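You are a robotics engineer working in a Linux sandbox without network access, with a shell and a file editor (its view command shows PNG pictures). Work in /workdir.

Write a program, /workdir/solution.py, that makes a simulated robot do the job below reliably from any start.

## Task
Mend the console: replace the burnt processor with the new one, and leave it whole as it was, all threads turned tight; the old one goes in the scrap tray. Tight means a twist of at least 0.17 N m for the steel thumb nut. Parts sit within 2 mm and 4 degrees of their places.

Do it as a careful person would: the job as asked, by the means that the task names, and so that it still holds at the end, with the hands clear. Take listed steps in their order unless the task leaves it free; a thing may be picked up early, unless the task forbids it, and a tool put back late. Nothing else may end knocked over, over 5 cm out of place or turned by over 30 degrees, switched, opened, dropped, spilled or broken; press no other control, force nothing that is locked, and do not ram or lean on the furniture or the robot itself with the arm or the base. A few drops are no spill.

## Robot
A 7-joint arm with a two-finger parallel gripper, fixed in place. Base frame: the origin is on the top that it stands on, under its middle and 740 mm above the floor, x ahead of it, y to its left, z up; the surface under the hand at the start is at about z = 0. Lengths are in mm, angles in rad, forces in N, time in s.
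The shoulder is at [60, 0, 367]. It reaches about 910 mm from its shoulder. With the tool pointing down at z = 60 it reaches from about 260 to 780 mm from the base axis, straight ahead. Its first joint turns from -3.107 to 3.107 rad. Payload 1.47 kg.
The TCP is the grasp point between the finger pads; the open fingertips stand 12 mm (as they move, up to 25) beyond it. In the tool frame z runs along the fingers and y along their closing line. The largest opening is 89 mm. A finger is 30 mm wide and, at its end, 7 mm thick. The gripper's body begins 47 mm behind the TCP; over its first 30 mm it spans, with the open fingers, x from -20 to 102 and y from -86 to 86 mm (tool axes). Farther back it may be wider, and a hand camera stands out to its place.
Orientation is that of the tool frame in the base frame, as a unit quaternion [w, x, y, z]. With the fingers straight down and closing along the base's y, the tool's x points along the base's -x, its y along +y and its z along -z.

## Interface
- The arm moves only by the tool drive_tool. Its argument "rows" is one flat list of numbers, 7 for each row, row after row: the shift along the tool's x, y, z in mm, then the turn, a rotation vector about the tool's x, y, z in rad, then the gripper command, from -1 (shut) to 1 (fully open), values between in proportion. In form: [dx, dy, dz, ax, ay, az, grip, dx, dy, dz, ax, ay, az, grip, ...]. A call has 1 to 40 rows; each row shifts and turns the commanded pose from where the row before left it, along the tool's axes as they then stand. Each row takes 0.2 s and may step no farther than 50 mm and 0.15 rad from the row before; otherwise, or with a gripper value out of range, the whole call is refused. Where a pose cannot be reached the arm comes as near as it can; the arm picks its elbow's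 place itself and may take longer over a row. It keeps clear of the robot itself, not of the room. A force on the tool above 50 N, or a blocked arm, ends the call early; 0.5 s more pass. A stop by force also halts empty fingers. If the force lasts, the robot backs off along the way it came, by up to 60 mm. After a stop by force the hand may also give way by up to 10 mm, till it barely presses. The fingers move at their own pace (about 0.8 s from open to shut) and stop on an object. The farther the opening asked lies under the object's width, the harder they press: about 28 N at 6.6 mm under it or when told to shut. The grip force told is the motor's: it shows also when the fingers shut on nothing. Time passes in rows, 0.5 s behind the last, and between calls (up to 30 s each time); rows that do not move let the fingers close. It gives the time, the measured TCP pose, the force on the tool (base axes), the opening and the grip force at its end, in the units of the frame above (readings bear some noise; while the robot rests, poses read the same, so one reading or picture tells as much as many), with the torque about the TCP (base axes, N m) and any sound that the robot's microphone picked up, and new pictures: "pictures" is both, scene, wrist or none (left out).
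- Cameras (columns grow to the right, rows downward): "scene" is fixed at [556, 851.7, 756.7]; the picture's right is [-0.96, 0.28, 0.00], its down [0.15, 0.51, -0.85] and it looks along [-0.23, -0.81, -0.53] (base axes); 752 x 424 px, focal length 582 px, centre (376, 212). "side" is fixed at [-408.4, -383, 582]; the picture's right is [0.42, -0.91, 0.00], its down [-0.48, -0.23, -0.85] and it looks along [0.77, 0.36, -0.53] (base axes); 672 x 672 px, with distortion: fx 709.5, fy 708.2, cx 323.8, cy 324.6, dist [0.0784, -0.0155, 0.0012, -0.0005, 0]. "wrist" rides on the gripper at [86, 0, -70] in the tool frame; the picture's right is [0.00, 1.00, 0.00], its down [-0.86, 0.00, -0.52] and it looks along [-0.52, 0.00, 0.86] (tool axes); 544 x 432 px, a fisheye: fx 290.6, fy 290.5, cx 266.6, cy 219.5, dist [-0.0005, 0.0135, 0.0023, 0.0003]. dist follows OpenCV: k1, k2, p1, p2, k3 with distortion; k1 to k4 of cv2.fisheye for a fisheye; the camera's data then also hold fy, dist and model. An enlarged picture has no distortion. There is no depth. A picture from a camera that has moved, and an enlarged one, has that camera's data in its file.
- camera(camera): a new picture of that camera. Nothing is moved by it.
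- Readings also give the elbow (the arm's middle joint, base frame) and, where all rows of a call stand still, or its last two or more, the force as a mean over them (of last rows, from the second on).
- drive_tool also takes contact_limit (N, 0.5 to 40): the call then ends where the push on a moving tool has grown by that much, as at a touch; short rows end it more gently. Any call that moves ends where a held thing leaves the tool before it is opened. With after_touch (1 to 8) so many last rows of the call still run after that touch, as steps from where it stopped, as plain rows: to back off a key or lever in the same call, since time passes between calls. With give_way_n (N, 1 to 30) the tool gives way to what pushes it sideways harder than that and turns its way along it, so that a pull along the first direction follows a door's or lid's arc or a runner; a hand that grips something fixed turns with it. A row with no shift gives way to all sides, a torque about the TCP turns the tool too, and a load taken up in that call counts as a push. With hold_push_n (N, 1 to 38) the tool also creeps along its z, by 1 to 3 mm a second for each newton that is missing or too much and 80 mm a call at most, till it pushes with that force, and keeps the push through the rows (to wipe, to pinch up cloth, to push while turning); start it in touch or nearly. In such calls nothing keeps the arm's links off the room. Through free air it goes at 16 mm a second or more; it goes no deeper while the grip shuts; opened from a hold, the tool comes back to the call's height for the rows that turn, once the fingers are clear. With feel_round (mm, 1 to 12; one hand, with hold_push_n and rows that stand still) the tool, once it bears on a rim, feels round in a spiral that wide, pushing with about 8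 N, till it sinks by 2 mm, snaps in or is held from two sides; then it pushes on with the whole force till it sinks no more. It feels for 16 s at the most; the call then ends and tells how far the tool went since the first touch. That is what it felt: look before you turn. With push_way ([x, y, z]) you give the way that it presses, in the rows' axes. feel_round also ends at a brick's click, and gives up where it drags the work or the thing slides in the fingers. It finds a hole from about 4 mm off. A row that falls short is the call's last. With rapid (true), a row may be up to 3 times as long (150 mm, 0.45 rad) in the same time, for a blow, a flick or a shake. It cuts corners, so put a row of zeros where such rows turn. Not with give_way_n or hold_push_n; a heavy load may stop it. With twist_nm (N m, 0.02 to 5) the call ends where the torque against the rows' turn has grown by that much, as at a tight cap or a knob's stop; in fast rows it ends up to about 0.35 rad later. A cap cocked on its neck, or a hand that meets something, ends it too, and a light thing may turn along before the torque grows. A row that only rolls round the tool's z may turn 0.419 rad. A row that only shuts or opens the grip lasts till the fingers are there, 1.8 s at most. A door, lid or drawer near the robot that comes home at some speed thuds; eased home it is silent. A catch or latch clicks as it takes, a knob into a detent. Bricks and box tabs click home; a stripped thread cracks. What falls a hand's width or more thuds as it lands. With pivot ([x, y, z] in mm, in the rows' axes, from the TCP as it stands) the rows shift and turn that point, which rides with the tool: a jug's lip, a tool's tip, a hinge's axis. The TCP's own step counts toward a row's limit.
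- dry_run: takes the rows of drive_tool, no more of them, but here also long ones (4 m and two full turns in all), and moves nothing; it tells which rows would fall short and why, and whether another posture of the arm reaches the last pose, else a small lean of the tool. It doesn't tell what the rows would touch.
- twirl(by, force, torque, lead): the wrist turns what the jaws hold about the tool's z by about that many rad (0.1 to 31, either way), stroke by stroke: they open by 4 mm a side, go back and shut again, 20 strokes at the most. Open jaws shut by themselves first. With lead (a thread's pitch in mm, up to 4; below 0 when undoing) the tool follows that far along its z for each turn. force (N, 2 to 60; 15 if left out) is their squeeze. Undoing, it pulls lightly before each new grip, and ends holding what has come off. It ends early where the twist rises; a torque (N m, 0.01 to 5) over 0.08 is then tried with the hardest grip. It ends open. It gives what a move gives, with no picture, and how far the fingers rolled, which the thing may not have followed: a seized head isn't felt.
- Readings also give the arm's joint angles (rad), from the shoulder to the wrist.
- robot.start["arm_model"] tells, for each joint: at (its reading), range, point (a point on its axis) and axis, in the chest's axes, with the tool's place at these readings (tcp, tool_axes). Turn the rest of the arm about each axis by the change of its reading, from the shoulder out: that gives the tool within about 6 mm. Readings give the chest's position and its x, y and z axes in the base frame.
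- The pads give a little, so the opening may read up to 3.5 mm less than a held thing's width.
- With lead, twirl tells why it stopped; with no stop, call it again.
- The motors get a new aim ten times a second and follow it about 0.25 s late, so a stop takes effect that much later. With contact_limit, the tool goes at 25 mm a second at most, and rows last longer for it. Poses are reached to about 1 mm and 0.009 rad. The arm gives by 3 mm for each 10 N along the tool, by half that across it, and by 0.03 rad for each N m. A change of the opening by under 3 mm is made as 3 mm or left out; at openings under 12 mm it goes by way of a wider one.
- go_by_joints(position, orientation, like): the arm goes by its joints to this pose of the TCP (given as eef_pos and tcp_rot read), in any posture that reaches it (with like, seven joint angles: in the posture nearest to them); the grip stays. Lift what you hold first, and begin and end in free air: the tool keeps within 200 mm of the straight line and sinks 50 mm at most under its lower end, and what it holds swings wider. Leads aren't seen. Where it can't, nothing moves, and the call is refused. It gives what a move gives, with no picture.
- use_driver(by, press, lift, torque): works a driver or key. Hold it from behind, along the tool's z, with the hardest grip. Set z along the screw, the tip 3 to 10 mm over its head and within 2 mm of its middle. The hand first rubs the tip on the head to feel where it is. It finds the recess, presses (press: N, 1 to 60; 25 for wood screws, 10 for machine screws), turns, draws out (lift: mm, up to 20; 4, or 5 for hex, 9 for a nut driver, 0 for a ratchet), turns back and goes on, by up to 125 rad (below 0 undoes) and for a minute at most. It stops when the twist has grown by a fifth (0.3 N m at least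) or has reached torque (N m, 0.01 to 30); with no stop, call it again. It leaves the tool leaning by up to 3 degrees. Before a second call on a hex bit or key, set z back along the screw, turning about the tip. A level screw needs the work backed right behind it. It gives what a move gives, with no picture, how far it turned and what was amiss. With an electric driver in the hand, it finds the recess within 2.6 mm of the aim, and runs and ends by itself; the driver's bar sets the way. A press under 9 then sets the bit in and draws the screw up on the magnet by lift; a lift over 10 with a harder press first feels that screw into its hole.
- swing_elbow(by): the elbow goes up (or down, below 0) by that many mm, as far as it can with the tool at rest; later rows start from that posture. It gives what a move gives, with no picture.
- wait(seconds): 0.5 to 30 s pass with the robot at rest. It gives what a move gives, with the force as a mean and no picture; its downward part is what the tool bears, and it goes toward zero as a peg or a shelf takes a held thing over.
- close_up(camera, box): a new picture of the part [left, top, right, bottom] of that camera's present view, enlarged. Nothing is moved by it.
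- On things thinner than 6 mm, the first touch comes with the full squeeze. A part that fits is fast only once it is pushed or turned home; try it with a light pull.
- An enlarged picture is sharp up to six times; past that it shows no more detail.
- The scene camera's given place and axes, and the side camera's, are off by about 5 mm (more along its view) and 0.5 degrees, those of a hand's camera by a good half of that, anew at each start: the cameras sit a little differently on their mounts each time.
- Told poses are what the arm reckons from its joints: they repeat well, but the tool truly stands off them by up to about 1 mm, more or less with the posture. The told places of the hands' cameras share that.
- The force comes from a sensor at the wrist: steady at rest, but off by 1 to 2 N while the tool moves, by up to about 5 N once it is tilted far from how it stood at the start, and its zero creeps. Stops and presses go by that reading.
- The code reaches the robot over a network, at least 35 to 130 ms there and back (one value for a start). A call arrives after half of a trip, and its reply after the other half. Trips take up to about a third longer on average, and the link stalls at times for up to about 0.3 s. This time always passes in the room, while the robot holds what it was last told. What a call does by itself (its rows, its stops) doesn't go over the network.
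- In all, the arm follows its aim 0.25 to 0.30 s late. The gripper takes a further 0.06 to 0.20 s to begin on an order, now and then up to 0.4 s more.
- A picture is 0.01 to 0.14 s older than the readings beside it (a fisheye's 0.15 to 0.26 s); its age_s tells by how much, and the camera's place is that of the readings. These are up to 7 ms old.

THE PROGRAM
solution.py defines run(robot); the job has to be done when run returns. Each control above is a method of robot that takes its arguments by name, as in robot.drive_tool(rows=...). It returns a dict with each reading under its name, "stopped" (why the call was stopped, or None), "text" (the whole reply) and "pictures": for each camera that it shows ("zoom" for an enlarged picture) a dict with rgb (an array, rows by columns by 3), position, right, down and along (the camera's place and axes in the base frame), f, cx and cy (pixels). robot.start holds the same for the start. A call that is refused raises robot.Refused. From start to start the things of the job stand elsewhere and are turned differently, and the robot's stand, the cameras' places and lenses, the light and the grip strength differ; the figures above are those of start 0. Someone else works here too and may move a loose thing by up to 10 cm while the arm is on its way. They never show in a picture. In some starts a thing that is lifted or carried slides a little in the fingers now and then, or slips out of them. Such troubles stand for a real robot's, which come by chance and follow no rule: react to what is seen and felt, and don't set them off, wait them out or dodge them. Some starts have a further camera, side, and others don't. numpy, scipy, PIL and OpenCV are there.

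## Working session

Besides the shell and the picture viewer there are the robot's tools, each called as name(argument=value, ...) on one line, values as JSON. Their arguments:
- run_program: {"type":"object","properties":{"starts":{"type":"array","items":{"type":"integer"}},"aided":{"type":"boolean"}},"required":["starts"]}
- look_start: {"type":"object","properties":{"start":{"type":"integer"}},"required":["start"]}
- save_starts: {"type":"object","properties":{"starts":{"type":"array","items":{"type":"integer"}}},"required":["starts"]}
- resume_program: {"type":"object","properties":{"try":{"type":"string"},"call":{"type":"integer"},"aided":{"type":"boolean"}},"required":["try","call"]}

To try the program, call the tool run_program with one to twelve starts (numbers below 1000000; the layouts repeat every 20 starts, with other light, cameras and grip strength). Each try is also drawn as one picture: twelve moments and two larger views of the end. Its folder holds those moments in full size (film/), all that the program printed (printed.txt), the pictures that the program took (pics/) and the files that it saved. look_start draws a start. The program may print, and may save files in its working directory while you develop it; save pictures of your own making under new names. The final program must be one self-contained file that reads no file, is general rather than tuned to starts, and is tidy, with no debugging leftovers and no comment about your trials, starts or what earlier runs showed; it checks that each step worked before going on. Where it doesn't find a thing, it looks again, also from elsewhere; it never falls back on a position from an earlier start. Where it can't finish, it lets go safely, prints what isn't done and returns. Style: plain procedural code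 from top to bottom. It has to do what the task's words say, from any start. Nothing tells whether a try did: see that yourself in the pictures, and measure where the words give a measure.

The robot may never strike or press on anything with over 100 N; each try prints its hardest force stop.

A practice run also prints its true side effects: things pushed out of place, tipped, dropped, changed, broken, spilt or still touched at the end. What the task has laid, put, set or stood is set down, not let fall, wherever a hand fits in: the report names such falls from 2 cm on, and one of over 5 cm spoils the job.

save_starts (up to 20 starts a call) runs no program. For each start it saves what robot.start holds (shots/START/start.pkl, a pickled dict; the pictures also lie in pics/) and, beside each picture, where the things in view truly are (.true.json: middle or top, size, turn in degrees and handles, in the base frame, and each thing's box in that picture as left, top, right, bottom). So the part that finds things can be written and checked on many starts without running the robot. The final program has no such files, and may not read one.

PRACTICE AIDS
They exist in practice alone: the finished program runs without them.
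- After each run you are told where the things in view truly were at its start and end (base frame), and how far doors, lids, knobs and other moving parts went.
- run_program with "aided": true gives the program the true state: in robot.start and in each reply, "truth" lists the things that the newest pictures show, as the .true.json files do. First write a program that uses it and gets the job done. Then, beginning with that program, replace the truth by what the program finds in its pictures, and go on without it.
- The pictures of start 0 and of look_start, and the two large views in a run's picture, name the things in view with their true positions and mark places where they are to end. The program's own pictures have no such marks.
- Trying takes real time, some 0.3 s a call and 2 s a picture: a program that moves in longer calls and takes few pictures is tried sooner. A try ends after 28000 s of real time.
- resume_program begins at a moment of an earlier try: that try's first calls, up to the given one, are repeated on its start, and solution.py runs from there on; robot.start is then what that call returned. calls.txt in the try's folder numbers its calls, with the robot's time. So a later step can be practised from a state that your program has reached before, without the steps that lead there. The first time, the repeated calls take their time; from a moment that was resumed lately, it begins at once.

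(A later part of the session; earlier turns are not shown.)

```bash
cd /workdir && cat src/a_head.py src/b_camera.py src/c_edges.py src/d_shapes.py
```

```text
"""Replaces the console's burnt processor.

Things are found by fitting their edges to the hand camera's pictures. Each is looked at again right before it is
taken, and measured in the fingers before it is set down. Lengths are in mm, angles in rad, poses 4 x 4 matrices.
"""
from contextlib import suppress
from itertools import permutations, product

import cv2
import numpy as np
from scipy.spatial.transform import Rotation

SHOULDER = np.array([60.0, 0.0, 367.0])
FULL_OPENING = 88.7
BOARD, STUD_X, STUD_TOP, NUT_WIDTH = 16.4, 56.0, 83.0, 24.5
PITCH, THREAD, STROKE = 0.8, 5.3, 2.8
BEARING_TORQUE, LEAST_TORQUE, TIGHTENING_TORQUE, UNDOING_TORQUE = 0.1, 0.2, 0.28, 0.6
LOW_CARRY, TRAVEL_HEIGHT, OVERVIEW_HEIGHT, CLEAR_HEIGHT = 48.0, 140.0, 310.0, 380.0
GAP = 14.0
TIPPING_LEANS, TOPPLING_LEAN = (1.05, -0.45), 0.45
WEAKEST_EDGE = 2.5
LYING, TILTED = (5, 5, 8, 0.01, 0.01, 0.05), (5, 5, 10, 0.15, 0.15, 0.1)
MAP_HALF, MAP_STEP = 360.0, 3.0

# hue and its range in degrees, least and most saturation
COLOURS = {"blue": (217, 18, 0.3, 1), "green": (145, 30, 0.2, 1), "red": (3, 14, 0.45, 1),
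           "purple": (295, 35, 0.1, 0.6), "brown": (22, 28, 0.18, 0.8),
           "grey": (0, 180, 0, 0.25)}

STATE = {}


class Stuck(Exception):
    """The job cannot go on."""

# ---------------------------------------------------------------- poses and cameras

def wrap(angle, period=2 * np.pi):
    return (angle + period / 2) % period - period / 2


def pose(xyz, yaw=0.0):
    """A level pose as a 4 x 4 matrix."""
    T = np.eye(4)
    T[:3, :3] = Rotation.from_rotvec([0, 0, yaw]).as_matrix()
    T[:3, 3] = xyz
    return T


def raised(T, by):
    return pose([0, 0, by]) @ T


def motion(shift=(0, 0, 0), turn=(0, 0, 0)):
    T = np.eye(4)
    T[:3, :3] = Rotation.from_rotvec(turn).as_matrix()
    T[:3, 3] = shift
    return T


def yaw_of(T):
    return np.arctan2(T[1, 0], T[0, 0])


def tilt_of(T):
    return np.arccos(np.clip(T[2, 2], -1, 1))


def distance(A, B):
    """How far apart two poses lie, seen from above."""
    return np.linalg.norm(A[:2, 3] - B[:2, 3])


def apply(T, points):
    return np.asarray(points, float) @ T[:3, :3].T + T[:3, 3]


def make_view(picture, on_hand):
    """A picture with its told camera pose, balanced so that its greyish parts are a middle grey.

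    An enlarged picture may show too little grey, so it takes its colour cast from the last whole one.
    """
    rgb = picture["rgb"].astype(np.float32)
    enlarged = on_hand and picture.get("model") != "fisheye"
    few, grey = rgb[::4, ::4].reshape(-1, 3), 140 * (STATE["cast"] if enlarged else np.ones(3))
    for likeness in (0.75,) if enlarged else (0.55, 0.75):
        greyish = few[((few / grey).min(1) > likeness * (few / grey).max(1)) & (few.max(1) > 70)]
        grey = np.median(greyish, 0) if len(greyish) > 0.03 * len(few) else grey
    if on_hand and not enlarged:
        STATE["cast"] = grey / grey.mean()
    rgb *= 140 / (grey.mean() * STATE["cast"] if on_hand else grey)
    T = np.eye(4)
    axes = np.column_stack([picture["right"], picture["down"], picture["along"]])
    T[:3, :3] = Rotation.from_matrix(axes).as_matrix()
    T[:3, 3] = picture["position"]
    return dict(picture, rgb=rgb, told=T, on_hand=on_hand, hand=[])


def camera_pose(view):
    return view["told"] @ STATE["mount_error"] if view["on_hand"] else view["told"]


def project(view, points):
    """Pixels of points of the base frame; points behind the camera land far outside."""
    local = apply(np.linalg.inv(camera_pose(view)), points)
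    depth = np.maximum(local[..., 2], 1e-3)
    x, y = local[..., 0] / depth, local[..., 1] / depth
    r2 = x * x + y * y
    k = view.get("dist")
    if view.get("model") == "fisheye":
        r = np.sqrt(r2) + 1e-9
        t = np.arctan(r)
        scale = t * (1 + k[0] * t ** 2 + k[1] * t ** 4 + k[2] * t ** 6 + k[3] * t ** 8) / r
        x, y = x * scale, y * scale
    elif k is not None:
        r2 = np.minimum(r2, 1.5)
        scale = 1 + k[0] * r2 + k[1] * r2 ** 2 + k[4] * r2 ** 3
        x, y = (x * scale + 2 * k[2] * x * y + k[3] * (r2 + 2 * x * x),
                y * scale + k[2] * (r2 + 2 * y * y) + 2 * k[3] * x * y)
    pixels = np.stack([view["f"] * x + view["cx"], view.get("fy", view["f"]) * y + view["cy"]], -1)
    pixels[local[..., 2] < 1] = -1e4
    return np.clip(pixels, -1e4, 1e4)


def grid_points(frame, half, step, z):
    """Points of a grid at the height z of a frame: columns along its x, rows along its y."""
    x, y = np.meshgrid(np.arange(-half[0], half[0] + step / 2, step), np.arange(-half[1], half[1] + step / 2, step))
    return apply(frame, np.stack([x, y, np.full(x.shape, z)], -1))


def sample(image, pixels):
    pixels = pixels.astype(np.float32)
    return cv2.remap(image, pixels[..., 0], pixels[..., 1], cv2.INTER_LINEAR, borderMode=cv2.BORDER_REPLICATE)


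def inside(view, pixels):
    height, width = view["rgb"].shape[:2]
    return (pixels[..., 0] > 2) & (pixels[..., 0] < width - 3) & (pixels[..., 1] > 2) & (pixels[..., 1] < height - 3)


def behind(view, points, bodies):
    """Which points the camera sees only through a box of the bodies, each a pair of boxes and their pose."""
    covered = np.zeros(len(points), bool)
    for boxes, T in bodies:
        back = np.linalg.inv(T)
        start = apply(back, points)[:, None]
        ray = apply(back, camera_pose(view)[:3, 3]) - start + 1e-9
        ray /= np.linalg.norm(ray, axis=2, keepdims=True)
        a, b = (boxes[:, 0::2] - start) / ray, (boxes[:, 1::2] - start) / ray
        covered |= (np.maximum(a, b).min(2) > np.maximum(np.minimum(a, b).max(2), 0) + 0.6).any(1)
    return covered


def top_view(view, frame, half, step, z):
    """The picture as seen from straight above on the level z, and where the hand leaves it clear."""
    points = grid_points(frame, half, step, z)
    pixels = project(view, points)
    few = cv2.resize(points, (100, 100))
    hidden = behind(view, few.reshape(-1, 3), view["hand"]).reshape(100, 100).astype(np.float32)
    return sample(view["rgb"], pixels), inside(view, pixels) & (cv2.resize(hidden, points.shape[1::-1]) < 0.1)


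def has_colour(rgb, colour):
    hue, spread, least, most = COLOURS[colour]
    hsv = cv2.cvtColor(cv2.GaussianBlur(rgb, (0, 0), 0.8) / 255, cv2.COLOR_RGB2HSV)
    return (np.abs(wrap(hsv[..., 0] - hue, 360)) <= spread) & (hsv[..., 1] >= least) & (hsv[..., 1] <= most)
# ---------------------------------------------------------------- matching shapes to pictures

def line(start, end, z, contrast=0, wall=0, gap=2.5):
    """Points along a level edge, the inside to its left: x, y, z, outward normal, contrast and wall rule.

    contrast is 1 where the inside is the brighter side, -1 where it is the darker one, else 0.
    wall is 1 for an edge that counts only while its wall faces the camera, -1 only while it doesn't, else 0.
    """
    start, way = np.array(start, float), np.subtract(end, start)
    length = np.hypot(*way)
    count = max(1, int(length / gap))
    xy = start + np.outer((np.arange(count) + 1) / (count + 1), way)
    return np.hstack([xy, np.tile([z, way[1] / length, -way[0] / length, contrast, wall], (count, 1))])


def outline(corners, z, contrast=0, wall=0, gap=2.5):
    return np.vstack([line(a, b, z, contrast, wall, gap) for a, b in zip(corners, [*corners[1:], corners[0]])])


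def silhouette(corners, bottom, top, contrast=0, gap=2.5):
    return np.vstack([outline(corners, top, contrast, -1, gap), outline(corners, bottom, contrast, 1, gap)])


def rectangle(x, y, half_x, half_y):
    return [(x + half_x, y - half_y), (x + half_x, y + half_y), (x - half_x, y + half_y), (x - half_x, y - half_y)]


def ring(x, y, radius, z, contrast=0, wall=0, count=16, first=0.5):
    angle = (np.arange(count) + first) * 2 * np.pi / count
    c, s, one = np.cos(angle), np.sin(angle), np.ones(count)
    return np.column_stack([x + radius * c, y + radius * s, z * one, c, s, contrast * one, wall * one])


def edges_in_sight(view, shape, T, covers=()):
    """The indices of the shape's edge points that the view shows when the shape stands at T."""
    edges = shape["edges"]
    eye = apply(np.linalg.inv(T), camera_pose(view)[:3, 3])
    facing = np.sum((eye[:2] - edges[:, :2]) * edges[:, 3:5], 1)
    points = apply(T, edges[:, :3])
    seen = (edges[:, 6] * facing >= 0) & inside(view, project(view, points))
    return np.flatnonzero(seen & ~behind(view, points, [(shape["boxes"], T), *view["hand"], *covers]))


def gradients(rgb, blur):
    soft = cv2.GaussianBlur(rgb, (0, 0), blur)
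    return cv2.Sobel(soft, -1, 1, 0) / 8, cv2.Sobel(soft, -1, 0, 1) / 8


def match_edges(view, shape, T, reach, covers=()):
    """Looks across each edge point in sight, up to reach mm, for the picture's edge."""
    if "slopes" not in view:
        view["slopes"] = gradients(view["rgb"], 0.8)
    index = edges_in_sight(view, shape, T, covers)
    edges = shape["edges"][index]
    normal = np.column_stack([edges[:, 3:5], np.zeros(len(edges))])
    at = project(view, apply(T, edges[:, :3]))
    along = project(view, apply(T, edges[:, :3] + 0.1 * shape["tangents"][index])) - at
    along /= np.linalg.norm(along, axis=1, keepdims=True) + 1e-12
    across = along[:, ::-1] * [1, -1]
    outward = np.sum((project(view, apply(T, edges[:, :3] + 0.1 * normal)) - at) * across, 1) / 0.1
    across *= np.sign(outward)[:, None]
    match = dict(view=view, index=index, across=across, pixel=at, found=np.zeros(len(index), bool),
                 per_mm=np.abs(outward) + 1e-6)
    if len(index) == 0:
        return match
    span = np.maximum(reach * match["per_mm"], 1.5)[:, None]
    steps = np.arange(-np.ceil(span.max()) - 1, np.ceil(span.max()) + 1.1, 0.5)
    pixels = at[:, None] + steps[None, :, None] * across[:, None]
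    gx, gy = (sum(sample(g, pixels + k * along[:, None]) for k in (-1, 0, 1)) / 3 for g in view["slopes"])
    rise = gx * across[:, None, :1] + gy * across[:, None, 1:]
    slant = gx * along[:, None, :1] + gy * along[:, None, 1:]
    strength = np.linalg.norm(rise, axis=2)
    left, middle, right = strength[:, :-2], strength[:, 1:-1], strength[:, 2:]
    fits = (strength > 1.7 * np.linalg.norm(slant, axis=2)) & (rise.sum(2) * edges[:, 5:6] <= 0)
    peak = (middle >= left) & (middle > right) & (middle > WEAKEST_EDGE) & fits[:, 1:-1] & (np.abs(steps[1:-1]) <= span)
    merit = peak * middle / (middle + 12) * np.exp(-(steps[1:-1] / span) ** 2)
    row, best = np.arange(len(index)), merit.argmax(1)
    a, b, c = left[row, best], middle[row, best], right[row, best]
    offset = steps[best + 1] + 0.25 * (c - a) / np.maximum(2 * b - a - c, 1e-6)
    match["found"] = merit[row, best] > 0
    match["pixel"] = at + (offset * match["found"])[:, None] * across
    return match


def edge_gaps(match, shape, T):
    """How many pixels each found edge lies off the shape at T."""
    found = match["found"]
    at = project(match["view"], apply(T, shape["edges"][match["index"][found], :3]))
    return np.sum((at - match["pixel"][found]) * match["across"][found], 1)


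def robust_fit(gaps, x, spread, tolerance):
    """Gauss-Newton on gaps(x), with outliers weighed down and x held near 0 by its spread."""
    x, spread = np.array(x, float), np.array(spread, float)
    for _ in range(4):
        r = gaps(x)
        if len(r) == 0:
            break
        slopes = np.stack([(gaps(x + step) - r) / 1e-3 for step in 1e-3 * np.diag(spread)], 1)
        scale = max(tolerance, np.median(np.abs(r)))
        weight = 1 / (1 + (r / (2 * scale)) ** 2) ** 2 / (3 * scale) ** 2
        x -= spread * np.linalg.solve(slopes.T @ (slopes * weight[:, None]) + np.eye(len(x)),
                                      slopes.T @ (weight * r) + x / spread)
    return x


def agreement(view, shape, T, covers=()):
    """The share of the shape's edges in sight that the picture confirms; 0 if too few are in sight."""
    match = match_edges(view, shape, T, 0.7, covers)
    close = np.abs(edge_gaps(match, shape, T)) < np.maximum(0.5 * match["per_mm"][match["found"]], 0.9)
    return close.sum() / max(len(match["index"]), 0.25 * len(shape["edges"]))


def fit_pose(view, shape, guess, spread, covers=(), reaches=(4, 2.5, 1.5, 0.8)):
    """The shape's pose near the guess, free by the spread along and about its own axes, and its agreement.

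    Blur and bevels make a thing look a little larger or smaller, so its size is left slightly free as well.
    """
    def sized(x):
        return guess @ motion(x[:3], x[3:6]) @ np.diag([1 + x[6], 1 + x[6], 1, 1])

    x = np.zeros(7)
    for reach in reaches:
        match = match_edges(view, shape, sized(x), reach, covers)
        x = robust_fit(lambda x: edge_gaps(match, shape, sized(x)), x, (*spread, 0.15 / shape["radius"]), 0.3)
    return guess @ motion(x[:3], x[3:6]), agreement(view, shape, sized(x), covers)


def edge_field(view, frame, half, step, z):
    """The picture's edges as seen from above on the level z: two planes for their line, two for their brighter side."""
    rgb, seen = top_view(view, frame, half, step / 2, z)
    gx, gy = (g[::2, ::2] * 2 / step for g in gradients(rgb, 1.3))
    energy = np.sum(gx * gx + gy * gy, 2) + 25
    planes = [np.sum(gx * gx - gy * gy, 2) / energy, np.sum(2 * gx * gy, 2) / energy,
              gx.sum(2) / np.sqrt(3 * energy), gy.sum(2) / np.sqrt(3 * energy)]
    return [(plane * seen[::2, ::2]).astype(np.float32) for plane in planes]


def shifted_sum(planes, offsets, weights, margin):
    """For each cell inside the margin, the weighted sum of the planes at these offsets from it."""
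    size = len(planes[0]) - 2 * margin
    total = np.zeros((size, size), np.float32)
    for (col, row), shares in zip(np.round(offsets).astype(int) + margin, weights):
        for plane, share in zip(planes, shares):
            if share:
                cv2.scaleAdd(plane[row:row + size, col:col + size], float(share), total, total)
    return total


def scan(view, shape, frame, reach, yaws, count=4):
    """The likeliest poses of the shape in the frame's plane, within reach and turned from it by one of the yaws."""
    step = 1.0 if reach <= 60 else 2.0 if reach <= 350 else 4.0
    edges = shape["edges"][shape["edges"][:, 6] <= 0]
    edges = edges[np.random.default_rng(0).permutation(len(edges))[:110]]
    level = np.round(edges[:, 2] / 3)
    groups = [edges[level == k] for k in np.unique(level) if np.mean(level == k) > 0.08]
    margin = int(shape["radius"] / step + 2)
    reach = step * np.ceil(reach / step)
    half = (reach + margin * step,) * 2
    fields = [edge_field(view, frame, half, step, group[:, 2].mean()) for group in groups]
    hues, leeway = [], np.ones((2 * int(0.08 * shape["radius"] / step) + 1,) * 2, np.uint8)
    for colour, spots in shape["colours"]:
        rgb, seen = top_view(view, frame, half, step, spots[:, 2].mean())
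        hues.append(cv2.dilate((has_colour(rgb, colour) & seen).astype(np.float32), leeway))
    scores = []
    for yaw in yaws:
        turn, score = pose([0, 0, 0], yaw)[:2, :2].T, 0
        for group, field in zip(groups, fields):
            (nx, ny), contrast = (group[:, 3:5] @ turn).T, group[:, 5]
            weights = np.column_stack([nx * nx - ny * ny, 2 * nx * ny, -contrast * nx, -contrast * ny])
            weights /= (1 + 0.5 * np.abs(contrast[:, None])) * sum(map(len, groups))
            score += shifted_sum(field, group[:, :2] @ turn / step, weights, margin)
        for (_, spots), hue in zip(shape["colours"], hues):
            share = shifted_sum([hue], spots[:, :2] @ turn / step, np.full((len(spots), 1), 1 / len(spots)), margin)
            score *= 0.2 + 0.8 * share
        scores.append(score)
    best, turned = np.max(scores, 0), np.argmax(scores, 0)
    poses = []
    for _ in range(count):
        _, top, _, (col, row) = cv2.minMaxLoc(best)
        if top < 0.05:
            break
        poses.append(frame @ pose([col * step - reach, row * step - reach, 0], yaws[turned[row, col]]))
        cv2.circle(best, (col, row), 4, 0, -1)
    return poses
# ---------------------------------------------------------------- the shapes of things
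# A shape's origin is under its middle. Its boxes (x, y and z ranges) hide what is behind them, and its bulk (points)
# is what the hand has to keep clear of.

def tip_length(opening):
    """How far the fingertips stand beyond the TCP; they swing on links of 55 mm."""
    return np.sqrt(55 ** 2 - (opening / 2 - 8.9) ** 2) - 30.0


def hand_boxes(opening):
    """Boxes round the fingers and the gripper's body, in the tool frame."""
    y, z = opening / 2, tip_length(opening)
    right = np.array([[-16, 16, y - 0.5, y + 9, z - 7, z], [-16, 16, y - 0.5, y + 13, z - 40, z - 7],
                      [-17, 17, y - 0.5, y + 24, z - 60, z - 38], [-18, 18, y - 3, 90, -60, z - 54]])
    left = right[:, [0, 1, 3, 2, 4, 5]] * [1, 1, -1, -1, 1, 1]
    return np.vstack([right, left, [[-40, 36, -70, 70, -120, -56]]])


def make_shape(edges, boxes, colours, period, keyed=False):
    """colours are pairs of a colour and spots that have it; period is the least turn that leaves its outline alike."""
    edges = np.vstack(edges)
    return dict(edges=edges, bulk=edges[:, :3], boxes=np.array(boxes, float), period=period, keyed=keyed, levels=(0,),
                radius=np.hypot(edges[:, 0], edges[:, 1]).max(),
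                tangents=np.cross([0, 0, 1], edges[:, 3:6] * (1, 1, 0)),
                colours=[(colour, np.array(spots, float)) for colour, spots in colours])


def console_shape():
    """The origin is midway between the studs, x runs along them, and the socket's key is at +x, +y."""
    edges = [outline(rectangle(0, -14, 111.8, 74.85), 24.3, -1, gap=6),
             outline(rectangle(0, -14, 109.9, 72.95), BOARD, 1, gap=6),
             outline(rectangle(54.9, -67.25, 44.8, 14.85), 29, 1, gap=3),
             outline(rectangle(-55, -73.9, 36, 1.1), 28.3, 1, gap=5),
             outline([(31.05, 31.05), (14.9, 31.05), (31.05, 14.9)], BOARD, 1, gap=1.5)]
    boxes = [[-115, 115, 61, 64, 0, 24], [-115, 115, -92, -89, 0, 24], [112, 115, -92, 64, 0, 24],
             [-115, -112, -92, 64, 0, 24], [10, 100, -82, -52, 16, 29], [-96, -14, -79, -69, 16, 28]]
    for side in (1, -1):
        edges += [silhouette(rectangle(side * 87.9, y, 10.35, 3), BOARD, 18.9, -1) for y in range(-20, 37, 14)]
        edges += [ring(side * 102.9, y, 2.45, 17.35, 1, -1, 10) for y in (52, -79.9)]
        edges += [outline(ring(side * STUD_X, 0, 6, 0, count=12, first=0)[::2, :2], 28.6, 1, gap=1.5),
                  ring(side * STUD_X, 0, 1.3, STUD_TOP, count=8)]
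        boxes.append([side * STUD_X - 2.6, side * STUD_X + 2.6, -2.6, 2.6, 16, STUD_TOP - 1])
    board = [(x, y, BOARD) for x in (-95, -70, -45, 45, 70, 95) for y in (-44, -28, 48)]
    bulk = np.vstack([*edges, outline(rectangle(0, -14, 115, 78), 24, gap=5)])[:, :3]
    return dict(make_shape(edges, boxes, [("green", board)], 2 * np.pi), bulk=bulk)


def fan_shape():
    half = [(40, -9), (66, -9), (66, 9), (40, 9), (25, 25), (-25, 25)]
    corners = half + [(-x, -y) for x, y in half]
    edges = [outline(corners, 15, wall=-1, gap=2), ring(0, 0, 22.75, 15, -1, count=32)]
    edges += [line(corners[i], corners[i + 1], 11.9, wall=1, gap=2) for i in (0, 1, 2, 6, 7, 8)]
    edges += [ring(x, 0, 3, 15, count=12) for x in (STUD_X, -STUD_X)]
    edges += [ring(0, 0, r + 0.8 * side, 14.9, side, count=12) for r in (6.95, 12.45, 17.9) for side in (1, -1)]
    boxes = [[-66, 66, -9, 9, 12, 14.5], [-25, 25, -25, 25, 0, 14.5], [-33, 33, -17, 17, 12, 14.5]]
    quarter = ((30, 5), (28, 13), (21, 20), (38, 4), (46, 4))
    blue = [(i * x, k * y, 15) for x, y in quarter for i in (1, -1) for k in (1, -1)]
    return make_shape(edges, boxes, [("blue", blue)], np.pi)


def sink_shape():
    edges, boxes = [], [[-26, 26, -26, 26, 0, 25.2]]
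    for side in (1, -1):
        ear = side * np.array([(26, -8), (64, -8), (64, 8), (26, 8)])
        edges += [ring(side * STUD_X, 0, 6.45, 37, count=24), ring(side * STUD_X, 0, 3.45, 37, -1)]
        edges += [line(ear[i], ear[i + 1], 3.6) for i in range(3)]
        edges += [line((x + 0.7 * side, -26 * side), (x + 0.7 * side, 26 * side), 25.55, 1, gap=10)
                  for x in np.linspace(-25.5, 25.5, 13)]
        boxes += [[side * STUD_X - 6, side * STUD_X + 6, -6, 6, 0, 36.5], [*sorted(ear[:2, 0]), -7.5, 7.5, 0, 3]]
    return make_shape(edges, boxes, [], np.pi)


def nut_shape(upturned):
    """The knurled rim is over the hub, or under it where the nut lies upside down."""
    low, high = (0, 8.6) if upturned else (4.25, 13)
    edges = [ring(0, 0, 12.17, high, count=48), ring(0, 0, 12.17, low, wall=1, count=48),
             ring(0, 0, 2.72, 13, -1, count=20), *[ring(0, 0, 6.4, 13, wall=1, count=24)] * upturned]
    boxes = [[-8.5, 8.5, -8.5, 8.5, 0, high], [-11.5, 11.5, -3.5, 3.5, low, high], [-3.5, 3.5, -11.5, 11.5, low, high]]
    return make_shape(edges, boxes, [("grey", ring(0, 0, 7.5, 13)[:, :3])], 0)


def rim_nut_shape(knurled):
    """A nut that stands on its rim, its hub toward +x. The knurl helps to find it, but would mislead a close fit."""
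    def circle(x, radius, count, hole=False):
        return [(x, y, 12.2 + z, np.sign(x), 0, 0, hole or z < 0) for y, z in ring(0, 0, radius, 0, count=count)[:, :2]]

    edges = [circle(-4.35, 12.1, 44), circle(4.35, 12.1, 44), circle(8.65, 6.4, 20),
             circle(-4.35, 2.72, 14, True), circle(8.65, 2.72, 14, True)]
    if knurled:
        teeth = ring(0, 0, 12.2, 0, count=30)[:, :2]
        edges += [[(x, y, 12.2 + z, 0, np.sign(y), 0, z < -1) for y, z in teeth] for x in (-2, 2)]
    boxes = [[-4.3, 4.3, -y, y, 12.2 - z, 12.2 + z] for y, z in ring(0, 0, 11.9, 0, count=20)[:5, :2]]
    hub, top = [4.3, 8.6, -4.4, 4.4, 7.8, 16.6], ring(0, 0, 3, 22, count=8)[:, :3]
    shape = make_shape(edges, [*boxes, hub], [("grey", top)], 2 * np.pi)
    return dict(shape, tangents=np.cross([1, 0, 0], shape["edges"][:, :3] - (0, 0, 12.2)))


def processor_shape(body_colour):
    """The cut corner with its gold mark is at +x, +y."""
    corners = [(21.95, -21.95), (21.95, 16), (16, 21.95), (-21.95, 21.95), (-21.95, -21.95)]
    edges = [silhouette(corners, 3.9, 7.8, gap=2),
             outline(rectangle(0, 0, 12.8, 12.8), 9, gap=2),
             outline([(20.5, 8.9), (20.5, 17.3), (17.3, 20.5), (8.9, 20.5)], 8.1, gap=1.2)]
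    body = ring(0, 0, 18.5, 8, count=4, first=0)[:, :3]
    return make_shape(edges, [[-21, 21, -21, 21, 4, 7.5]], [(body_colour, body)], np.pi / 2, keyed=True)


def tray_shape():
    edges = [silhouette(rectangle(0, 0, 45.2, 45.2), 0, 21.5, gap=4),
             outline(rectangle(0, 0, 42.2, 42.2), 21.5, -1, gap=4)]
    red = outline(rectangle(0, 0, 36, 36), 15, gap=15)[:, :3]
    return make_shape(edges, [[-45, 45, -45, 45, 0, 3]], [("red", red)], np.pi / 2)


def stand_shape():
    """The raised plate that the arm stands on, in the base frame."""
    return make_shape([outline(rectangle(6, 47, 142, 175), 100, gap=8)], [[-136, 148, -128, 222, 70, 100]], [], 0)


def whole_shape(console, fan):
    """The console with the fan on it, as it shows from afar."""
    lift = np.array([0, 0, 55, 0, 0, 0, 0])
    edges = [console["edges"][np.abs(console["edges"][:, :2]).max(1) > 60], fan["edges"][:150] + lift]
    colours = console["colours"] + [(colour, spots + lift[:3]) for colour, spots in fan["colours"]]
    covers = [[-26, 26, -26, 26, 16, 69], *[[x - 10, x + 10, -10, 10, 74, STUD_TOP] for x in (STUD_X, -STUD_X)]]
    return make_shape(edges, [*console["boxes"], *covers], colours, 2 * np.pi)


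# seat: the place in the console
# grips: the TCP's x and height in a grasp, and the width there, the usual one first; slack: how much higher one holds
# entry: how far over the seat the part first meets its studs or socket; half: the room that it needs on the bench
# levels: the heights at which it may rest (bench, tray floor, foam pad)
UPRIGHT_NUT = dict(nut_shape(False), lies="upright", grips=[(x, 26.2, NUT_WIDTH) for x in (0, 9, -9)], slack=5.5)
UPTURNED_NUT = dict(UPRIGHT_NUT, **nut_shape(True), lies="upturned")
NUT_ON_RIM = dict(rim_nut_shape(False), lies="on its rim", grips=[(x, 31, NUT_WIDTH) for x in (0, 9, -9)], slack=3.5)
NUT = dict(UPRIGHT_NUT, entry=13.0, half=(22, 32))
PROCESSOR = dict(seat=pose([0, 0, 20]), grips=[(0, 24.2, 44)], slack=4.5, entry=4.0, half=(36, 42))
THINGS = {"console": console_shape(),
          "tray": tray_shape(),
          "stand": stand_shape(),
          "first nut": dict(NUT, seat=pose([STUD_X, 0, 70])),
          "second nut": dict(NUT, seat=pose([-STUD_X, 0, 70])),
          "fan": dict(fan_shape(), seat=pose([0, 0, 55]), grips=[(0, 24.8, 50), (57, 27.5, 18), (-57, 27.5, 18)],
                      slack=7.0, entry=16.0, half=(70, 46)),
          "heat sink": dict(sink_shape(), seat=pose([0, 0, 29]), grips=[(0, 24, 52), (56, 31, 13), (-56, 31, 13)],
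                            slack=12.0, entry=54.0, half=(70, 46)),
          "burnt processor": dict(processor_shape("brown"), levels=(0, 4), **PROCESSOR),
          "new processor": dict(processor_shape("purple"), levels=(0, 10), **PROCESSOR)}
NUTS = ("first nut", "second nut")
WHOLE_CONSOLE = whole_shape(THINGS["console"], THINGS["fan"])
```

```bash
cd /workdir && cat src/e_arm.py src/f_look.py
```

```text
# ---------------------------------------------------------------- moving the arm

def hand_pose(xyz, heading, lean=0.0):
    """The fingers down, the camera's side toward the heading; lean swings the fingertips that way."""
    return pose(xyz, heading) @ motion(turn=[np.pi, 0, 0]) @ motion(turn=[0, lean, 0])


def heading_of(tool):
    return np.arctan2(tool[0, 1], -tool[1, 1])


def lean_of(tool):
    return np.arctan2(tool[2, 0], -tool[2, 2])


def polar(point):
    """Radius and bearing about the arm's first joint."""
    x, y = point[0] - SHOULDER[0], point[1] - SHOULDER[1]
    return np.hypot(x, y), np.arctan2(y, x)


def from_polar(radius, bearing, z):
    return np.array([SHOULDER[0] + radius * np.cos(bearing), SHOULDER[1] + radius * np.sin(bearing), z])


def roll_of(tool):
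    """The last joint's angle at this pose, with the elbow up."""
    return wrap(polar(tool[:3, 3])[1] - heading_of(tool))


def in_reach(tool):
    """Whether the wrist joint, which is 247 mm behind the TCP and 76 mm off the tool's axis, is in the arm's span."""
    way, along = apply(tool, [0, 0, -247]) - SHOULDER, tool[:3, 2]
    return np.hypot(way @ along, np.linalg.norm(np.cross(way, along)) - 76) < 644


def note(reply):
    w, x, y, z = reply["tcp_rot"]
    STATE["tool"] = motion(reply["eef_pos"] + STATE["bias"], Rotation.from_quat([x, y, z, w]).as_rotvec())
    STATE["width"], STATE["joints"], STATE["load"] = reply["grip_width"], reply["joint angles"], -reply["ft_force"][2]
    return reply


def grip_command():
    return float(np.clip(2 * STATE["opening"] / FULL_OPENING - 1, -1, 1))


def drive(robot, targets, step=45.0, **options):
    """Moves the tool in straight lines through the poses; tells whether it got there."""
    rows, passed = [], [STATE["aim"]]
    for target in targets:
        shift = target[:3, 3] - passed[-1][:3, 3]
        turn = Rotation.from_matrix(passed[-1][:3, :3].T @ target[:3, :3]).as_rotvec()
        count = int(max(np.linalg.norm(shift) / step, np.linalg.norm(turn) / 0.14)) + 1
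        for _ in range(count):
            row = np.r_[passed[-1][:3, :3].T @ shift, turn] / count
            rows.append([*map(float, row), grip_command()])
            passed.append(passed[-1] @ motion(row[:3], row[3:]))
    for first in range(0, len(rows), 40):
        reply = note(robot.drive_tool(rows=sum(rows[first:first + 40], []), **options))
        if reply["stopped"] or any(key.startswith("out of reach") for key in reply):
            STATE["aim"] = STATE["tool"]
            return False
    in_step = np.linalg.norm(passed[-1][:3, 3] - STATE["tool"][:3, 3]) < 3.5
    STATE["aim"] = passed[-1] if in_step else STATE["tool"]
    return True


def set_fingers(robot, opening):
    STATE["opening"] = opening
    if note(robot.drive_tool(rows=[0, 0, 0, 0, 0, 0, grip_command()]))["stopped"]:
        STATE["aim"] = STATE["tool"]


def roll(robot, by, step=0.41, **options):
    """Turns the hand about its own axis; gives the reason why it stopped short, if it did."""
    count = int(abs(by) / step) + 1
    rows = [0, 0, 0, 0, 0, float(by) / count, grip_command()] * count
    stopped = note(robot.drive_tool(rows=rows, **options))["stopped"] or ""
    STATE["aim"] = STATE["tool"] if stopped else STATE["aim"] @ motion(turn=[0, 0, by])
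    return stopped


def rise(robot, height):
    if STATE["aim"][2, 3] < height - 1:
        drive(robot, [raised(STATE["aim"], height - STATE["aim"][2, 3])], 30)


def poses_along(points, target, height):
    """Poses at the height over the points, on which the hand rolls and leans evenly from its pose to the target's."""
    start = STATE["aim"]
    wrist = STATE["joints"][6] + wrap(roll_of(start) - STATE["joints"][6])
    turns = np.linspace([wrist, lean_of(start)], [roll_of(target), lean_of(target)], len(points))
    return [hand_pose([*point[:2], height], polar(point)[1] - turn, lean) for point, (turn, lean) in zip(points, turns)]


def travel(robot, target, height):
    """Goes up to the height, round the base to above the target, and down to it; tells whether it got there."""
    a, b = polar(STATE["aim"][:3, 3]), polar(target[:3, 3])
    length = np.hypot(b[0] - a[0], max(a[0], b[0]) * (b[1] - a[1]))
    turn = abs(b[1] - a[1]) + abs(roll_of(target) - STATE["joints"][6])
    points = [from_polar(*place, 0) for place in np.linspace(a, b, int(max(length / 43, turn / 0.135)) + 2)]
    return drive(robot, [*poses_along(points, target, max(height, target[2, 3], STATE["aim"][2, 3])), target])


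def line_up(robot, target):
    """Brings the measured pose onto a target close by; the arm heeds small corrections only as part of a move."""
    drive(robot, [target], 15)
    for _ in range(4):
        note(robot.wait(seconds=0.5))
        turn = Rotation.from_matrix(target[:3, :3] @ STATE["tool"][:3, :3].T).as_rotvec()
        if distance(target, STATE["tool"]) < 0.35 and abs(turn[2]) < 0.005:
            break
        aim = motion(turn=0.8 * turn) @ STATE["aim"]
        aim[:3, 3] = STATE["aim"][:3, 3] + 0.8 * (target[:3, 3] - STATE["tool"][:3, 3])
        drive(robot, [raised(aim, 3), aim])


def lower(robot, by, limit, step=4.0):
    """Goes straight down, or up, till a touch; tells whether it went the whole way."""
    return drive(robot, [raised(STATE["aim"], -by)], step, contact_limit=limit)


def untwist_arm(robot, allowed):
    """Brings the arm into its plain posture, high over the bench, if upper arm or forearm has rolled too far."""
    bearing = float(polar(STATE["aim"][:3, 3])[1])
    plain = [bearing, -0.3, 0.0, 2.2, 0.0, 1.2, 0.0]
    for radius in (360, 460):
        if max(abs(STATE["joints"][2]), abs(STATE["joints"][4])) < allowed:
            return
        high = hand_pose(from_polar(radius, bearing, CLEAR_HEIGHT), bearing)
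        travel(robot, high, CLEAR_HEIGHT)
        x, y, z, w = map(float, Rotation.from_matrix(high[:3, :3]).as_quat())
        with suppress(robot.Refused):
            note(robot.go_by_joints(position=high[:3, 3].tolist(), orientation=[w, x, y, z], like=plain))
            STATE["aim"] = high
# ---------------------------------------------------------------- finding things

def place_of(name):
    """Where a thing is thought to be: in the hand, on its seat or on its own."""
    if name == STATE["held"]:
        return STATE["tool"] @ STATE["in_hand"]
    if name in STATE["seated"]:
        return STATE["places"]["console"] @ THINGS[name]["seat"]
    return STATE["places"][name]


def others(name):
    """The known things but this one, as pairs of shape and pose."""
    return [(THINGS[other], place_of(other)) for other in STATE["places"] if other != name]


def covers_for(name):
    return [(shape["boxes"], T) for shape, T in others(name)]


def hand_view(picture):
    return dict(make_view(picture, True), tool=STATE["tool"], hand=[(hand_boxes(STATE["width"]), STATE["tool"])])


def look_wide(robot):
    note(robot.wait(seconds=0.5))
    return hand_view(robot.camera(camera="wrist")["pictures"]["wrist"])


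def look_at(robot, shape, T, margin=12.0):
    """An enlarged picture of the hand camera round the shape at T."""
    note(robot.wait(seconds=0.5))
    lens = dict(STATE["lens"], told=STATE["tool"] @ STATE["mount"])
    points = apply(T, shape["edges"][::3, :3])
    pixels = project(lens, np.vstack([points + margin * step for step in np.vstack([np.eye(3)[:2], -np.eye(3)[:2]])]))
    low, high = (np.clip(corner, (70, 8), (470, 408)) for corner in (pixels.min(0), pixels.max(0)))
    half = np.clip((high - low).max() / 2, 45, 175)
    middle = np.clip((low + high) / 2, half, np.array(lens["rgb"].shape[1::-1]) - half)
    box = [int(x) for x in (*(middle - half), *(middle + half))]
    return hand_view(robot.close_up(camera="wrist", box=box)["pictures"]["zoom"])


def coloured_right(view, shape, T):
    """Whether a round or square thing, whose edges alone could deceive, shows its colour at T."""
    if shape["period"] >= np.pi:
        return True
    colour, spots = shape["colours"][0]
    points = apply(T, spots)
    pixels = project(view, points)
    pixels = pixels[inside(view, pixels) & ~behind(view, points, view["hand"])].astype(int)
    return len(pixels) > 0 and has_colour(view["rgb"], colour)[pixels[:, 1], pixels[:, 0]].mean() > 0.3


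def turns_of(shape):
    """The yaws at which the shape is sought."""
    return np.arange(0, shape["period"], max(3.5 / shape["radius"], 0.05)) if shape["period"] else np.zeros(1)


def best_fit(view, shape, guesses, spread, covers, least=0.6):
    """The pose near one of the guesses that the picture confirms best, or None."""
    fits = [fit_pose(view, shape, T, spread, covers) for T in guesses]
    fits = [(T, share) for T, share in fits if share > least and coloured_right(view, shape, T)]
    return max(fits, key=lambda fit: fit[1])[0] if fits else None


def at_rest(view, shape, T, covers):
    """The pose made exact by the level that the thing lies on, where the picture bears that out."""
    ray = T[:3, 3] - camera_pose(view)[:3, 3]
    drop = min((level - T[2, 3] for level in shape["levels"]), key=abs)
    if abs(drop) > 0.03 * abs(ray[2]):
        return T
    guess = pose(T[:3, 3] + ray * drop / ray[2], yaw_of(T))
    flat, share = fit_pose(view, shape, guess, (2, 2, 0.05, 0.001, 0.001, 0.03), covers, (2, 1.5, 0.8))
    return flat if share > agreement(view, shape, T, covers) - 0.15 else T


def find_in(view, name, guess, reach, spread=LYING):
    """The pose of a thing that the picture shows within reach of the guess, or None."""
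    shape, covers = THINGS[name], covers_for(name)
    T = None if shape["keyed"] else best_fit(view, shape, [guess], spread, covers, 0.8)
    if T is None:
        yaws = np.linspace(-0.4, 0.4, 41) if name == "console" else wrap(turns_of(shape), shape["period"] or 1)
        guesses = [guess, *scan(view, shape, guess, reach, yaws, 3)]
        if shape["keyed"]:
            guesses = [T @ pose([0, 0, 0], k * np.pi / 2) for T in guesses for k in range(4)]
        else:
            guesses += [guess @ pose([x, y, 0]) for x, y in ring(0, 0, 6, 0, count=8)[:, :2]]
        T = best_fit(view, shape, guesses, spread, covers, 0.6 if name == "console" else 0.72)
    return T if T is None or name == "console" else at_rest(view, shape, T, covers)


def is_twin(name, T):
    """Whether what is seen at T is only the other nut."""
    return name in NUTS and any(np.linalg.norm((place_of(other) - T)[:3, 3]) < 15 for other in set(NUTS) - {name})


def find_fallen(robot, name, point):
    """Looks near the point for a part that lies tilted or on top of something; gives its pose or None."""
    shape, covers = THINGS[name], covers_for(name)
    if "seat" not in shape:
        return None
    view = look_at(robot, shape, pose([*point[:2], 20]), 70)
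    tilts = [(0, 0, 0), *ring(0, 0, 0.22, 0, count=6)[:, :3], *ring(0, 0, 0.48, 0, count=12)[:, :3]]
    guesses = [T for level in (10, 35, 60) for tilt in tilts
               for T in scan(view, shape, motion([*point[:2], level], tilt), 90, turns_of(shape), 1)]
    fits = [fit_pose(view, shape, T, TILTED, covers, (6, 4, 2.5, 1.5)) for T in guesses]
    fits = [(T, share) for T, share in fits if not is_twin(name, T)]
    turns = np.arange(4) * np.pi / 2 if shape["keyed"] else [0]
    likeliest = [T @ pose([0, 0, 0], turn) for T, _ in sorted(fits, key=lambda fit: -fit[1])[:5] for turn in turns]
    return best_fit(view, shape, likeliest, TILTED, covers, 0.72)


def side_up(view, name, guess, reach):
    """The shape, upright or upturned, that a nut within reach of the guess shows."""
    guesses = [guess, *scan(view, UPRIGHT_NUT, guess, reach, [0], 2)]
    upright, upturned = (max(fit_pose(view, shape, T, LYING, covers_for(name))[1] for T in guesses)
                         for shape in (UPRIGHT_NUT, UPTURNED_NUT))
    return UPTURNED_NUT if upturned > max(upright, 0.72) else UPRIGHT_NUT


def shows_knurl(view, T):
    """Whether a nut on its rim at T is seen at a slant, and shows the same stripes near both of its faces."""
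    eye = apply(np.linalg.inv(T), camera_pose(view)[:3, 3])
    angles = np.arctan2(eye[1], eye[2] - 12.2) + np.linspace(-0.9, 0.9, 72)
    tracks = [[(x, 12.2 * np.sin(angle), 12.2 + 12.2 * np.cos(angle)) for angle in angles] for x in (-2.5, 2.5)]
    light = np.log(sample(view["rgb"], project(view, apply(T, tracks))).mean(2) + 10)
    stripes = light - cv2.GaussianBlur(light, (25, 1), 4)
    return abs(eye[0]) > 0.15 * np.linalg.norm(eye) and stripes.std() > 0.04 and np.corrcoef(stripes)[0, 1] > 0.75


def floor_under(T):
    """The height of the console's board where T is over it, else of the bench."""
    x, y, _ = apply(np.linalg.inv(place_of("console")), T[:3, 3])
    return BOARD if abs(x) < 112 and abs(y + 14) < 75 else 0


def find_on_rim(view, name, guess, reach):
    """The pose of a nut that stands on its rim, on the bench or the board, within reach of the guess; or None."""
    likely = [T for level in (0, BOARD)
              for T in scan(view, rim_nut_shape(True), pose([*guess[:2, 3], level]), reach, turns_of(NUT_ON_RIM), 2)
              if floor_under(T) == level]
    shifts = [(0, 0), *product((-3, 3), (-2, 2))]
    guesses = [T @ pose([x, y, 0], turn) for T, (x, y), turn in product(likely, shifts, (0, np.pi))]
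    T = best_fit(view, NUT_ON_RIM, guesses, (5, 5, 0.5, 0.01, 0.01, 0.15), covers_for(name), 0.58)
    return levelled(T) if T is not None and shows_knurl(view, T) else None


def sight(robot, name, guess, reach, spread=LYING):
    """Looks from where the hand is for a thing within reach of the guess; gives its pose or None."""
    view = look_at(robot, THINGS[name], guess, reach)
    if name in NUTS:
        THINGS[name].update(side_up(view, name, guess, reach))
    T = find_in(view, name, guess, reach, spread)
    if T is None and name in NUTS:
        T = find_on_rim(view, name, guess, reach)
        THINGS[name].update({} if T is None else NUT_ON_RIM)
    return T


def levelled(T):
    return pose(T[:3, 3], yaw_of(T))


def viewpoint(point, heading, height):
    """A pose in reach from which the hand camera sees the point."""
    radius, bearing = polar(point)
    lean = np.clip((radius - 680) / 250, 0, 0.7)
    if lean > 0 or abs(wrap(bearing - heading)) > 2.2:
        heading = bearing
    return hand_pose(from_polar(np.clip(radius, 200 if height < 200 else 280, 690), bearing, height), heading, lean)


def console_in(view, guess, reach, yaws):
    """The whole console's pose or None. Until the hand camera is calibrated, it may seem too near or too far."""
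    guesses = [T for up in range(-18, 19, 6) for T in scan(view, WHOLE_CONSOLE, raised(guess, up), reach, yaws, 3)]
    return best_fit(view, WHOLE_CONSOLE, guesses, (5, 5, 5, 0.015, 0.015, 0.05), ())


def find_console(robot):
    """Takes the fixed cameras' word for where the console is, and looks there from above."""
    views = [make_view(picture, camera == "wrist") for camera, picture in robot.start["pictures"].items()]
    for attempt in range(4):
        fits = [fit_pose(view, WHOLE_CONSOLE, T, (8, 8, 5, 0.01, 0.01, 0.08), reaches=(8, 5, 3, 2)) for view in views
                for T in scan(view, WHOLE_CONSOLE, pose([*SHOULDER[:2], 0]), 720, np.arange(0, 2 * np.pi, 0.1), 3)]
        for guess, _ in sorted(fits, key=lambda fit: -fit[1])[:2]:
            untwist_arm(robot, 0.3)
            travel(robot, viewpoint(guess[:3, 3], yaw_of(guess), OVERVIEW_HEIGHT + 40), CLEAR_HEIGHT)
            view = look_at(robot, WHOLE_CONSOLE, guess, 100)
            T = console_in(view, pose([*guess[:2, 3], 0]), 180, np.arange(0, 2 * np.pi, 0.05))
            if T is not None:
                return pose([*T[:2, 3], 0], yaw_of(T))
        bearing = polar(STATE["aim"][:3, 3])[1]
        travel(robot, viewpoint(from_polar(350, bearing + 0.5 * (-1) ** attempt, 0), bearing, 420), 420)
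        views = [look_wide(robot)] + [make_view(robot.camera(camera=camera)["pictures"][camera], False)
                                      for camera in robot.start["pictures"] if camera != "wrist"]
    raise Stuck("the console was not found")


def track_console(robot):
    """Measures the console anew from where the hand is; tells whether it is where it was thought to be."""
    before = STATE["places"]["console"]
    T = sight(robot, "console", before, 15, (3, 3, 0.5, 0.002, 0.002, 0.03))
    if T is None:
        T = sight(robot, "console", before, 120, (3, 3, 1, 0.003, 0.003, 0.05))
    if T is None:
        T = search(robot, "console")
    STATE["places"]["console"] = levelled(T)
    return distance(T, before) < 6 and abs(wrap(yaw_of(T) - yaw_of(before))) < 0.1


def fit_mount(views):
    """Fits the hand camera's error and the console's place to the views; tells whether they all agree."""
    console = place_of("console")
    seen = [console_in(view, console, 40, np.linspace(-0.1, 0.1, 11)) for view in views]
    if any(T is None for T in seen):
        return False
    parts = [(name, np.linalg.inv(console) @ place_of(name)) for name in ("console", "fan", *NUTS)]

    def placed(x):
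        STATE["mount_error"] = motion(x[:3], x[3:6])
        STATE["places"]["console"] = console @ pose([x[6], x[7], 0], x[8])
        return place_of("console")

    def gaps(x):
        return np.concatenate([edge_gaps(match, shape, placed(x) @ seat) for match, shape, seat in matches])

    x = np.zeros(9)
    for tolerance, reach in ((10, 1.5), (1, 1.5), (0.3, 1), (0.3, 0.8)):
        matches = [(match_edges(view, THINGS[name], T @ seat, reach, covers_for(name)), THINGS[name], seat)
                   for view, T in zip(views, seen) for name, seat in parts]
        x = robust_fit(gaps, x, (3, 3, 5, 0.008, 0.008, 0.008, 10, 10, 0.03), tolerance)
        seen = [placed(x)] * len(views)
    return all(agreement(view, THINGS["console"], placed(x), covers_for("console")) > 0.6 for view in views)


def fit_bias(views):
    """Fits by how much the told TCP stands sideways off the place that the camera's told poses give it."""
    slopes = np.vstack([np.hstack([view["tool"][:3, :3], np.eye(3)[:, :2]]) for view in views])
    gaps = np.concatenate([view["told"][:3, 3] - view["tool"][:3, 3] for view in views])
    STATE["bias"][:2] = np.linalg.lstsq(slopes, gaps, rcond=None)[0][3:]
    STATE["tool"], STATE["aim"] = (pose(STATE["bias"]) @ STATE[key] for key in ("tool", "aim"))


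def calibrate(robot):
    """Finds how the hand camera sits on its mount, from views of the console with the hand turned several ways."""
    for attempt in range(3):
        console, views = place_of("console"), []
        for height, turn in ((230, 0.0), (160, -2.0), (160, 0.9), (160, 0.0)):
            travel(robot, viewpoint(console[:3, 3], yaw_of(console) + turn + 0.2 * attempt, height), height)
            views.append(look_at(robot, THINGS["console"], console))
        if fit_mount(views):
            fit_bias(views)
            return
        STATE["mount_error"] = np.eye(4)
        STATE["places"]["console"] = find_console(robot)
    raise Stuck("the hand camera could not be calibrated")


def likely_places(view, name, centre):
    """Yields the places at which a wide picture may show a thing, each with how far it may be off."""
    shape = UPRIGHT_NUT if name in NUTS else THINGS[name]
    for level in (0,) if name in ("console", "tray") else (3, 18):
        for guess in scan(view, shape, pose([*centre[:2], level], yaw_of(place_of("console"))), 330, turns_of(shape)):
            if coloured_right(view, shape, guess) and fit_pose(view, shape, guess, LYING)[1] >= 0.35:
                yield guess, 12
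    if name in NUTS:
        yield from ((pose([*lump[:2], 0]), 22) for lump in lumps_in(view))


def spot_in(robot, view, name, centre):
    """Seeks a thing in a wide picture and checks each likely place in an enlarged one; gives its pose or None."""
    for guess, reach in likely_places(view, name, centre):
        T = sight(robot, name, guess, reach)
        if T is not None and not is_twin(name, T):
            return T
    return None


def lookouts():
    """Points round the console from above which the whole work place is seen."""
    offsets = [(190, 60, 0), (-120, 60, 0), (40, 190, 0), (-300, 20, 0), (230, -40, 0), (0, 0, 0)]
    return apply(place_of("console"), offsets)


def search(robot, name):
    """Looks for a thing from several places, first where it was last, and there also for one that has fallen."""
    last = [STATE["places"][name][:3, 3]] * 2 if name in STATE["places"] else []
    for k, point in enumerate([*last, *lookouts()]):
        travel(robot, viewpoint(point, yaw_of(place_of("console")) + 1.6 * (k == 1), 230), 230)
        T = spot_in(robot, look_wide(robot), name, point)
        if T is None and k < len(last):
            T = find_fallen(robot, name, point)
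        if T is not None:
            return T
    raise Stuck(f"the {name} was not found")


def bench_in(view):
    """Which cells of the bench's map the picture shows bare."""
    half, frame = (MAP_HALF, MAP_HALF), STATE["map_frame"]
    rgb, seen = top_view(view, frame, half, MAP_STEP, 0)
    gx, gy = gradients(np.log(rgb + 10), 0.8)
    smooth = np.hypot(gx, gy).max(2) < 0.03
    grey = (rgb.min(2) > 0.86 * rgb.max(2)) & (rgb.mean(2) > 70) & (rgb.mean(2) < 200)
    eye = camera_pose(view)[:3, 3]
    seen &= np.linalg.norm(grid_points(frame, half, MAP_STEP, 0) - eye, axis=2) < 2 * eye[2]
    return smooth & grey & (cv2.erode(seen.astype(np.uint8), np.ones((5, 5), np.uint8)) > 0)


def lumps_in(view, count=3):
    """The points of the bench at which the picture shows most of a lone thing of a nut's size."""
    taken = (~bench_in(view)).astype(np.float32)
    lone = cv2.GaussianBlur(taken, (0, 0), 9 / MAP_STEP) - cv2.GaussianBlur(taken, (0, 0), 22 / MAP_STEP)
    lone[~STATE["low"]] = 0
    points, eye = grid_points(STATE["map_frame"], (MAP_HALF, MAP_HALF), MAP_STEP, 0), camera_pose(view)[:3, 3]
    lumps = []
    for _ in range(count):
        _, top, _, (col, row) = cv2.minMaxLoc(lone)
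        if top > 0.33:
            lumps.append(points[row, col] + (eye - points[row, col]) * NUT_WIDTH / 2 / eye[2])
        cv2.circle(lone, (col, row), 10, 0, -1)
    return lumps


def cells_near(points, radius):
    """The cells of the bench's map within the radius of the points' hull."""
    cells = np.round((apply(np.linalg.inv(STATE["map_frame"]), points)[:, :2] + MAP_HALF) / MAP_STEP).astype(np.int32)
    mask = cv2.fillConvexPoly(np.zeros(STATE["bench"].shape, np.uint8), cv2.convexHull(cells), 1)
    return cv2.distanceTransform(1 - mask, cv2.DIST_L2, 3) <= radius / MAP_STEP


def survey(robot):
    """Finds the tray and the new processor, and maps where the bench is bare and where nothing tall can stand."""
    STATE["map_frame"], bare = place_of("console"), False
    for point in lookouts()[:3]:
        travel(robot, viewpoint(point, yaw_of(place_of("console")), OVERVIEW_HEIGHT), OVERVIEW_HEIGHT)
        view = look_wide(robot)
        bare = bare | bench_in(view)
        for name in ("new processor", "tray"):
            T = None if name in STATE["places"] else spot_in(robot, view, name, point)
            if T is not None:
                STATE["places"][name] = levelled(T)
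    for name in ("new processor", "tray"):
        if name not in STATE["places"]:
            STATE["places"][name] = levelled(search(robot, name))
    wide = cv2.morphologyEx(bare.astype(np.uint8), cv2.MORPH_OPEN, np.ones((5, 5), np.uint8))
    _, patches = cv2.connectedComponents(wide)
    rim = np.round((outline(rectangle(0, -14, 135, 98), 0)[:, :2] + MAP_HALF) / MAP_STEP).astype(int)
    STATE["bench"] = np.isin(patches, patches[rim[:, 1], rim[:, 0]]) & (patches > 0)
    known = [cells_near(apply(T, shape["edges"][:, :3]), 45) for shape, T in others(None)]
    STATE["low"] = np.any([STATE["bench"], *known], 0)
```

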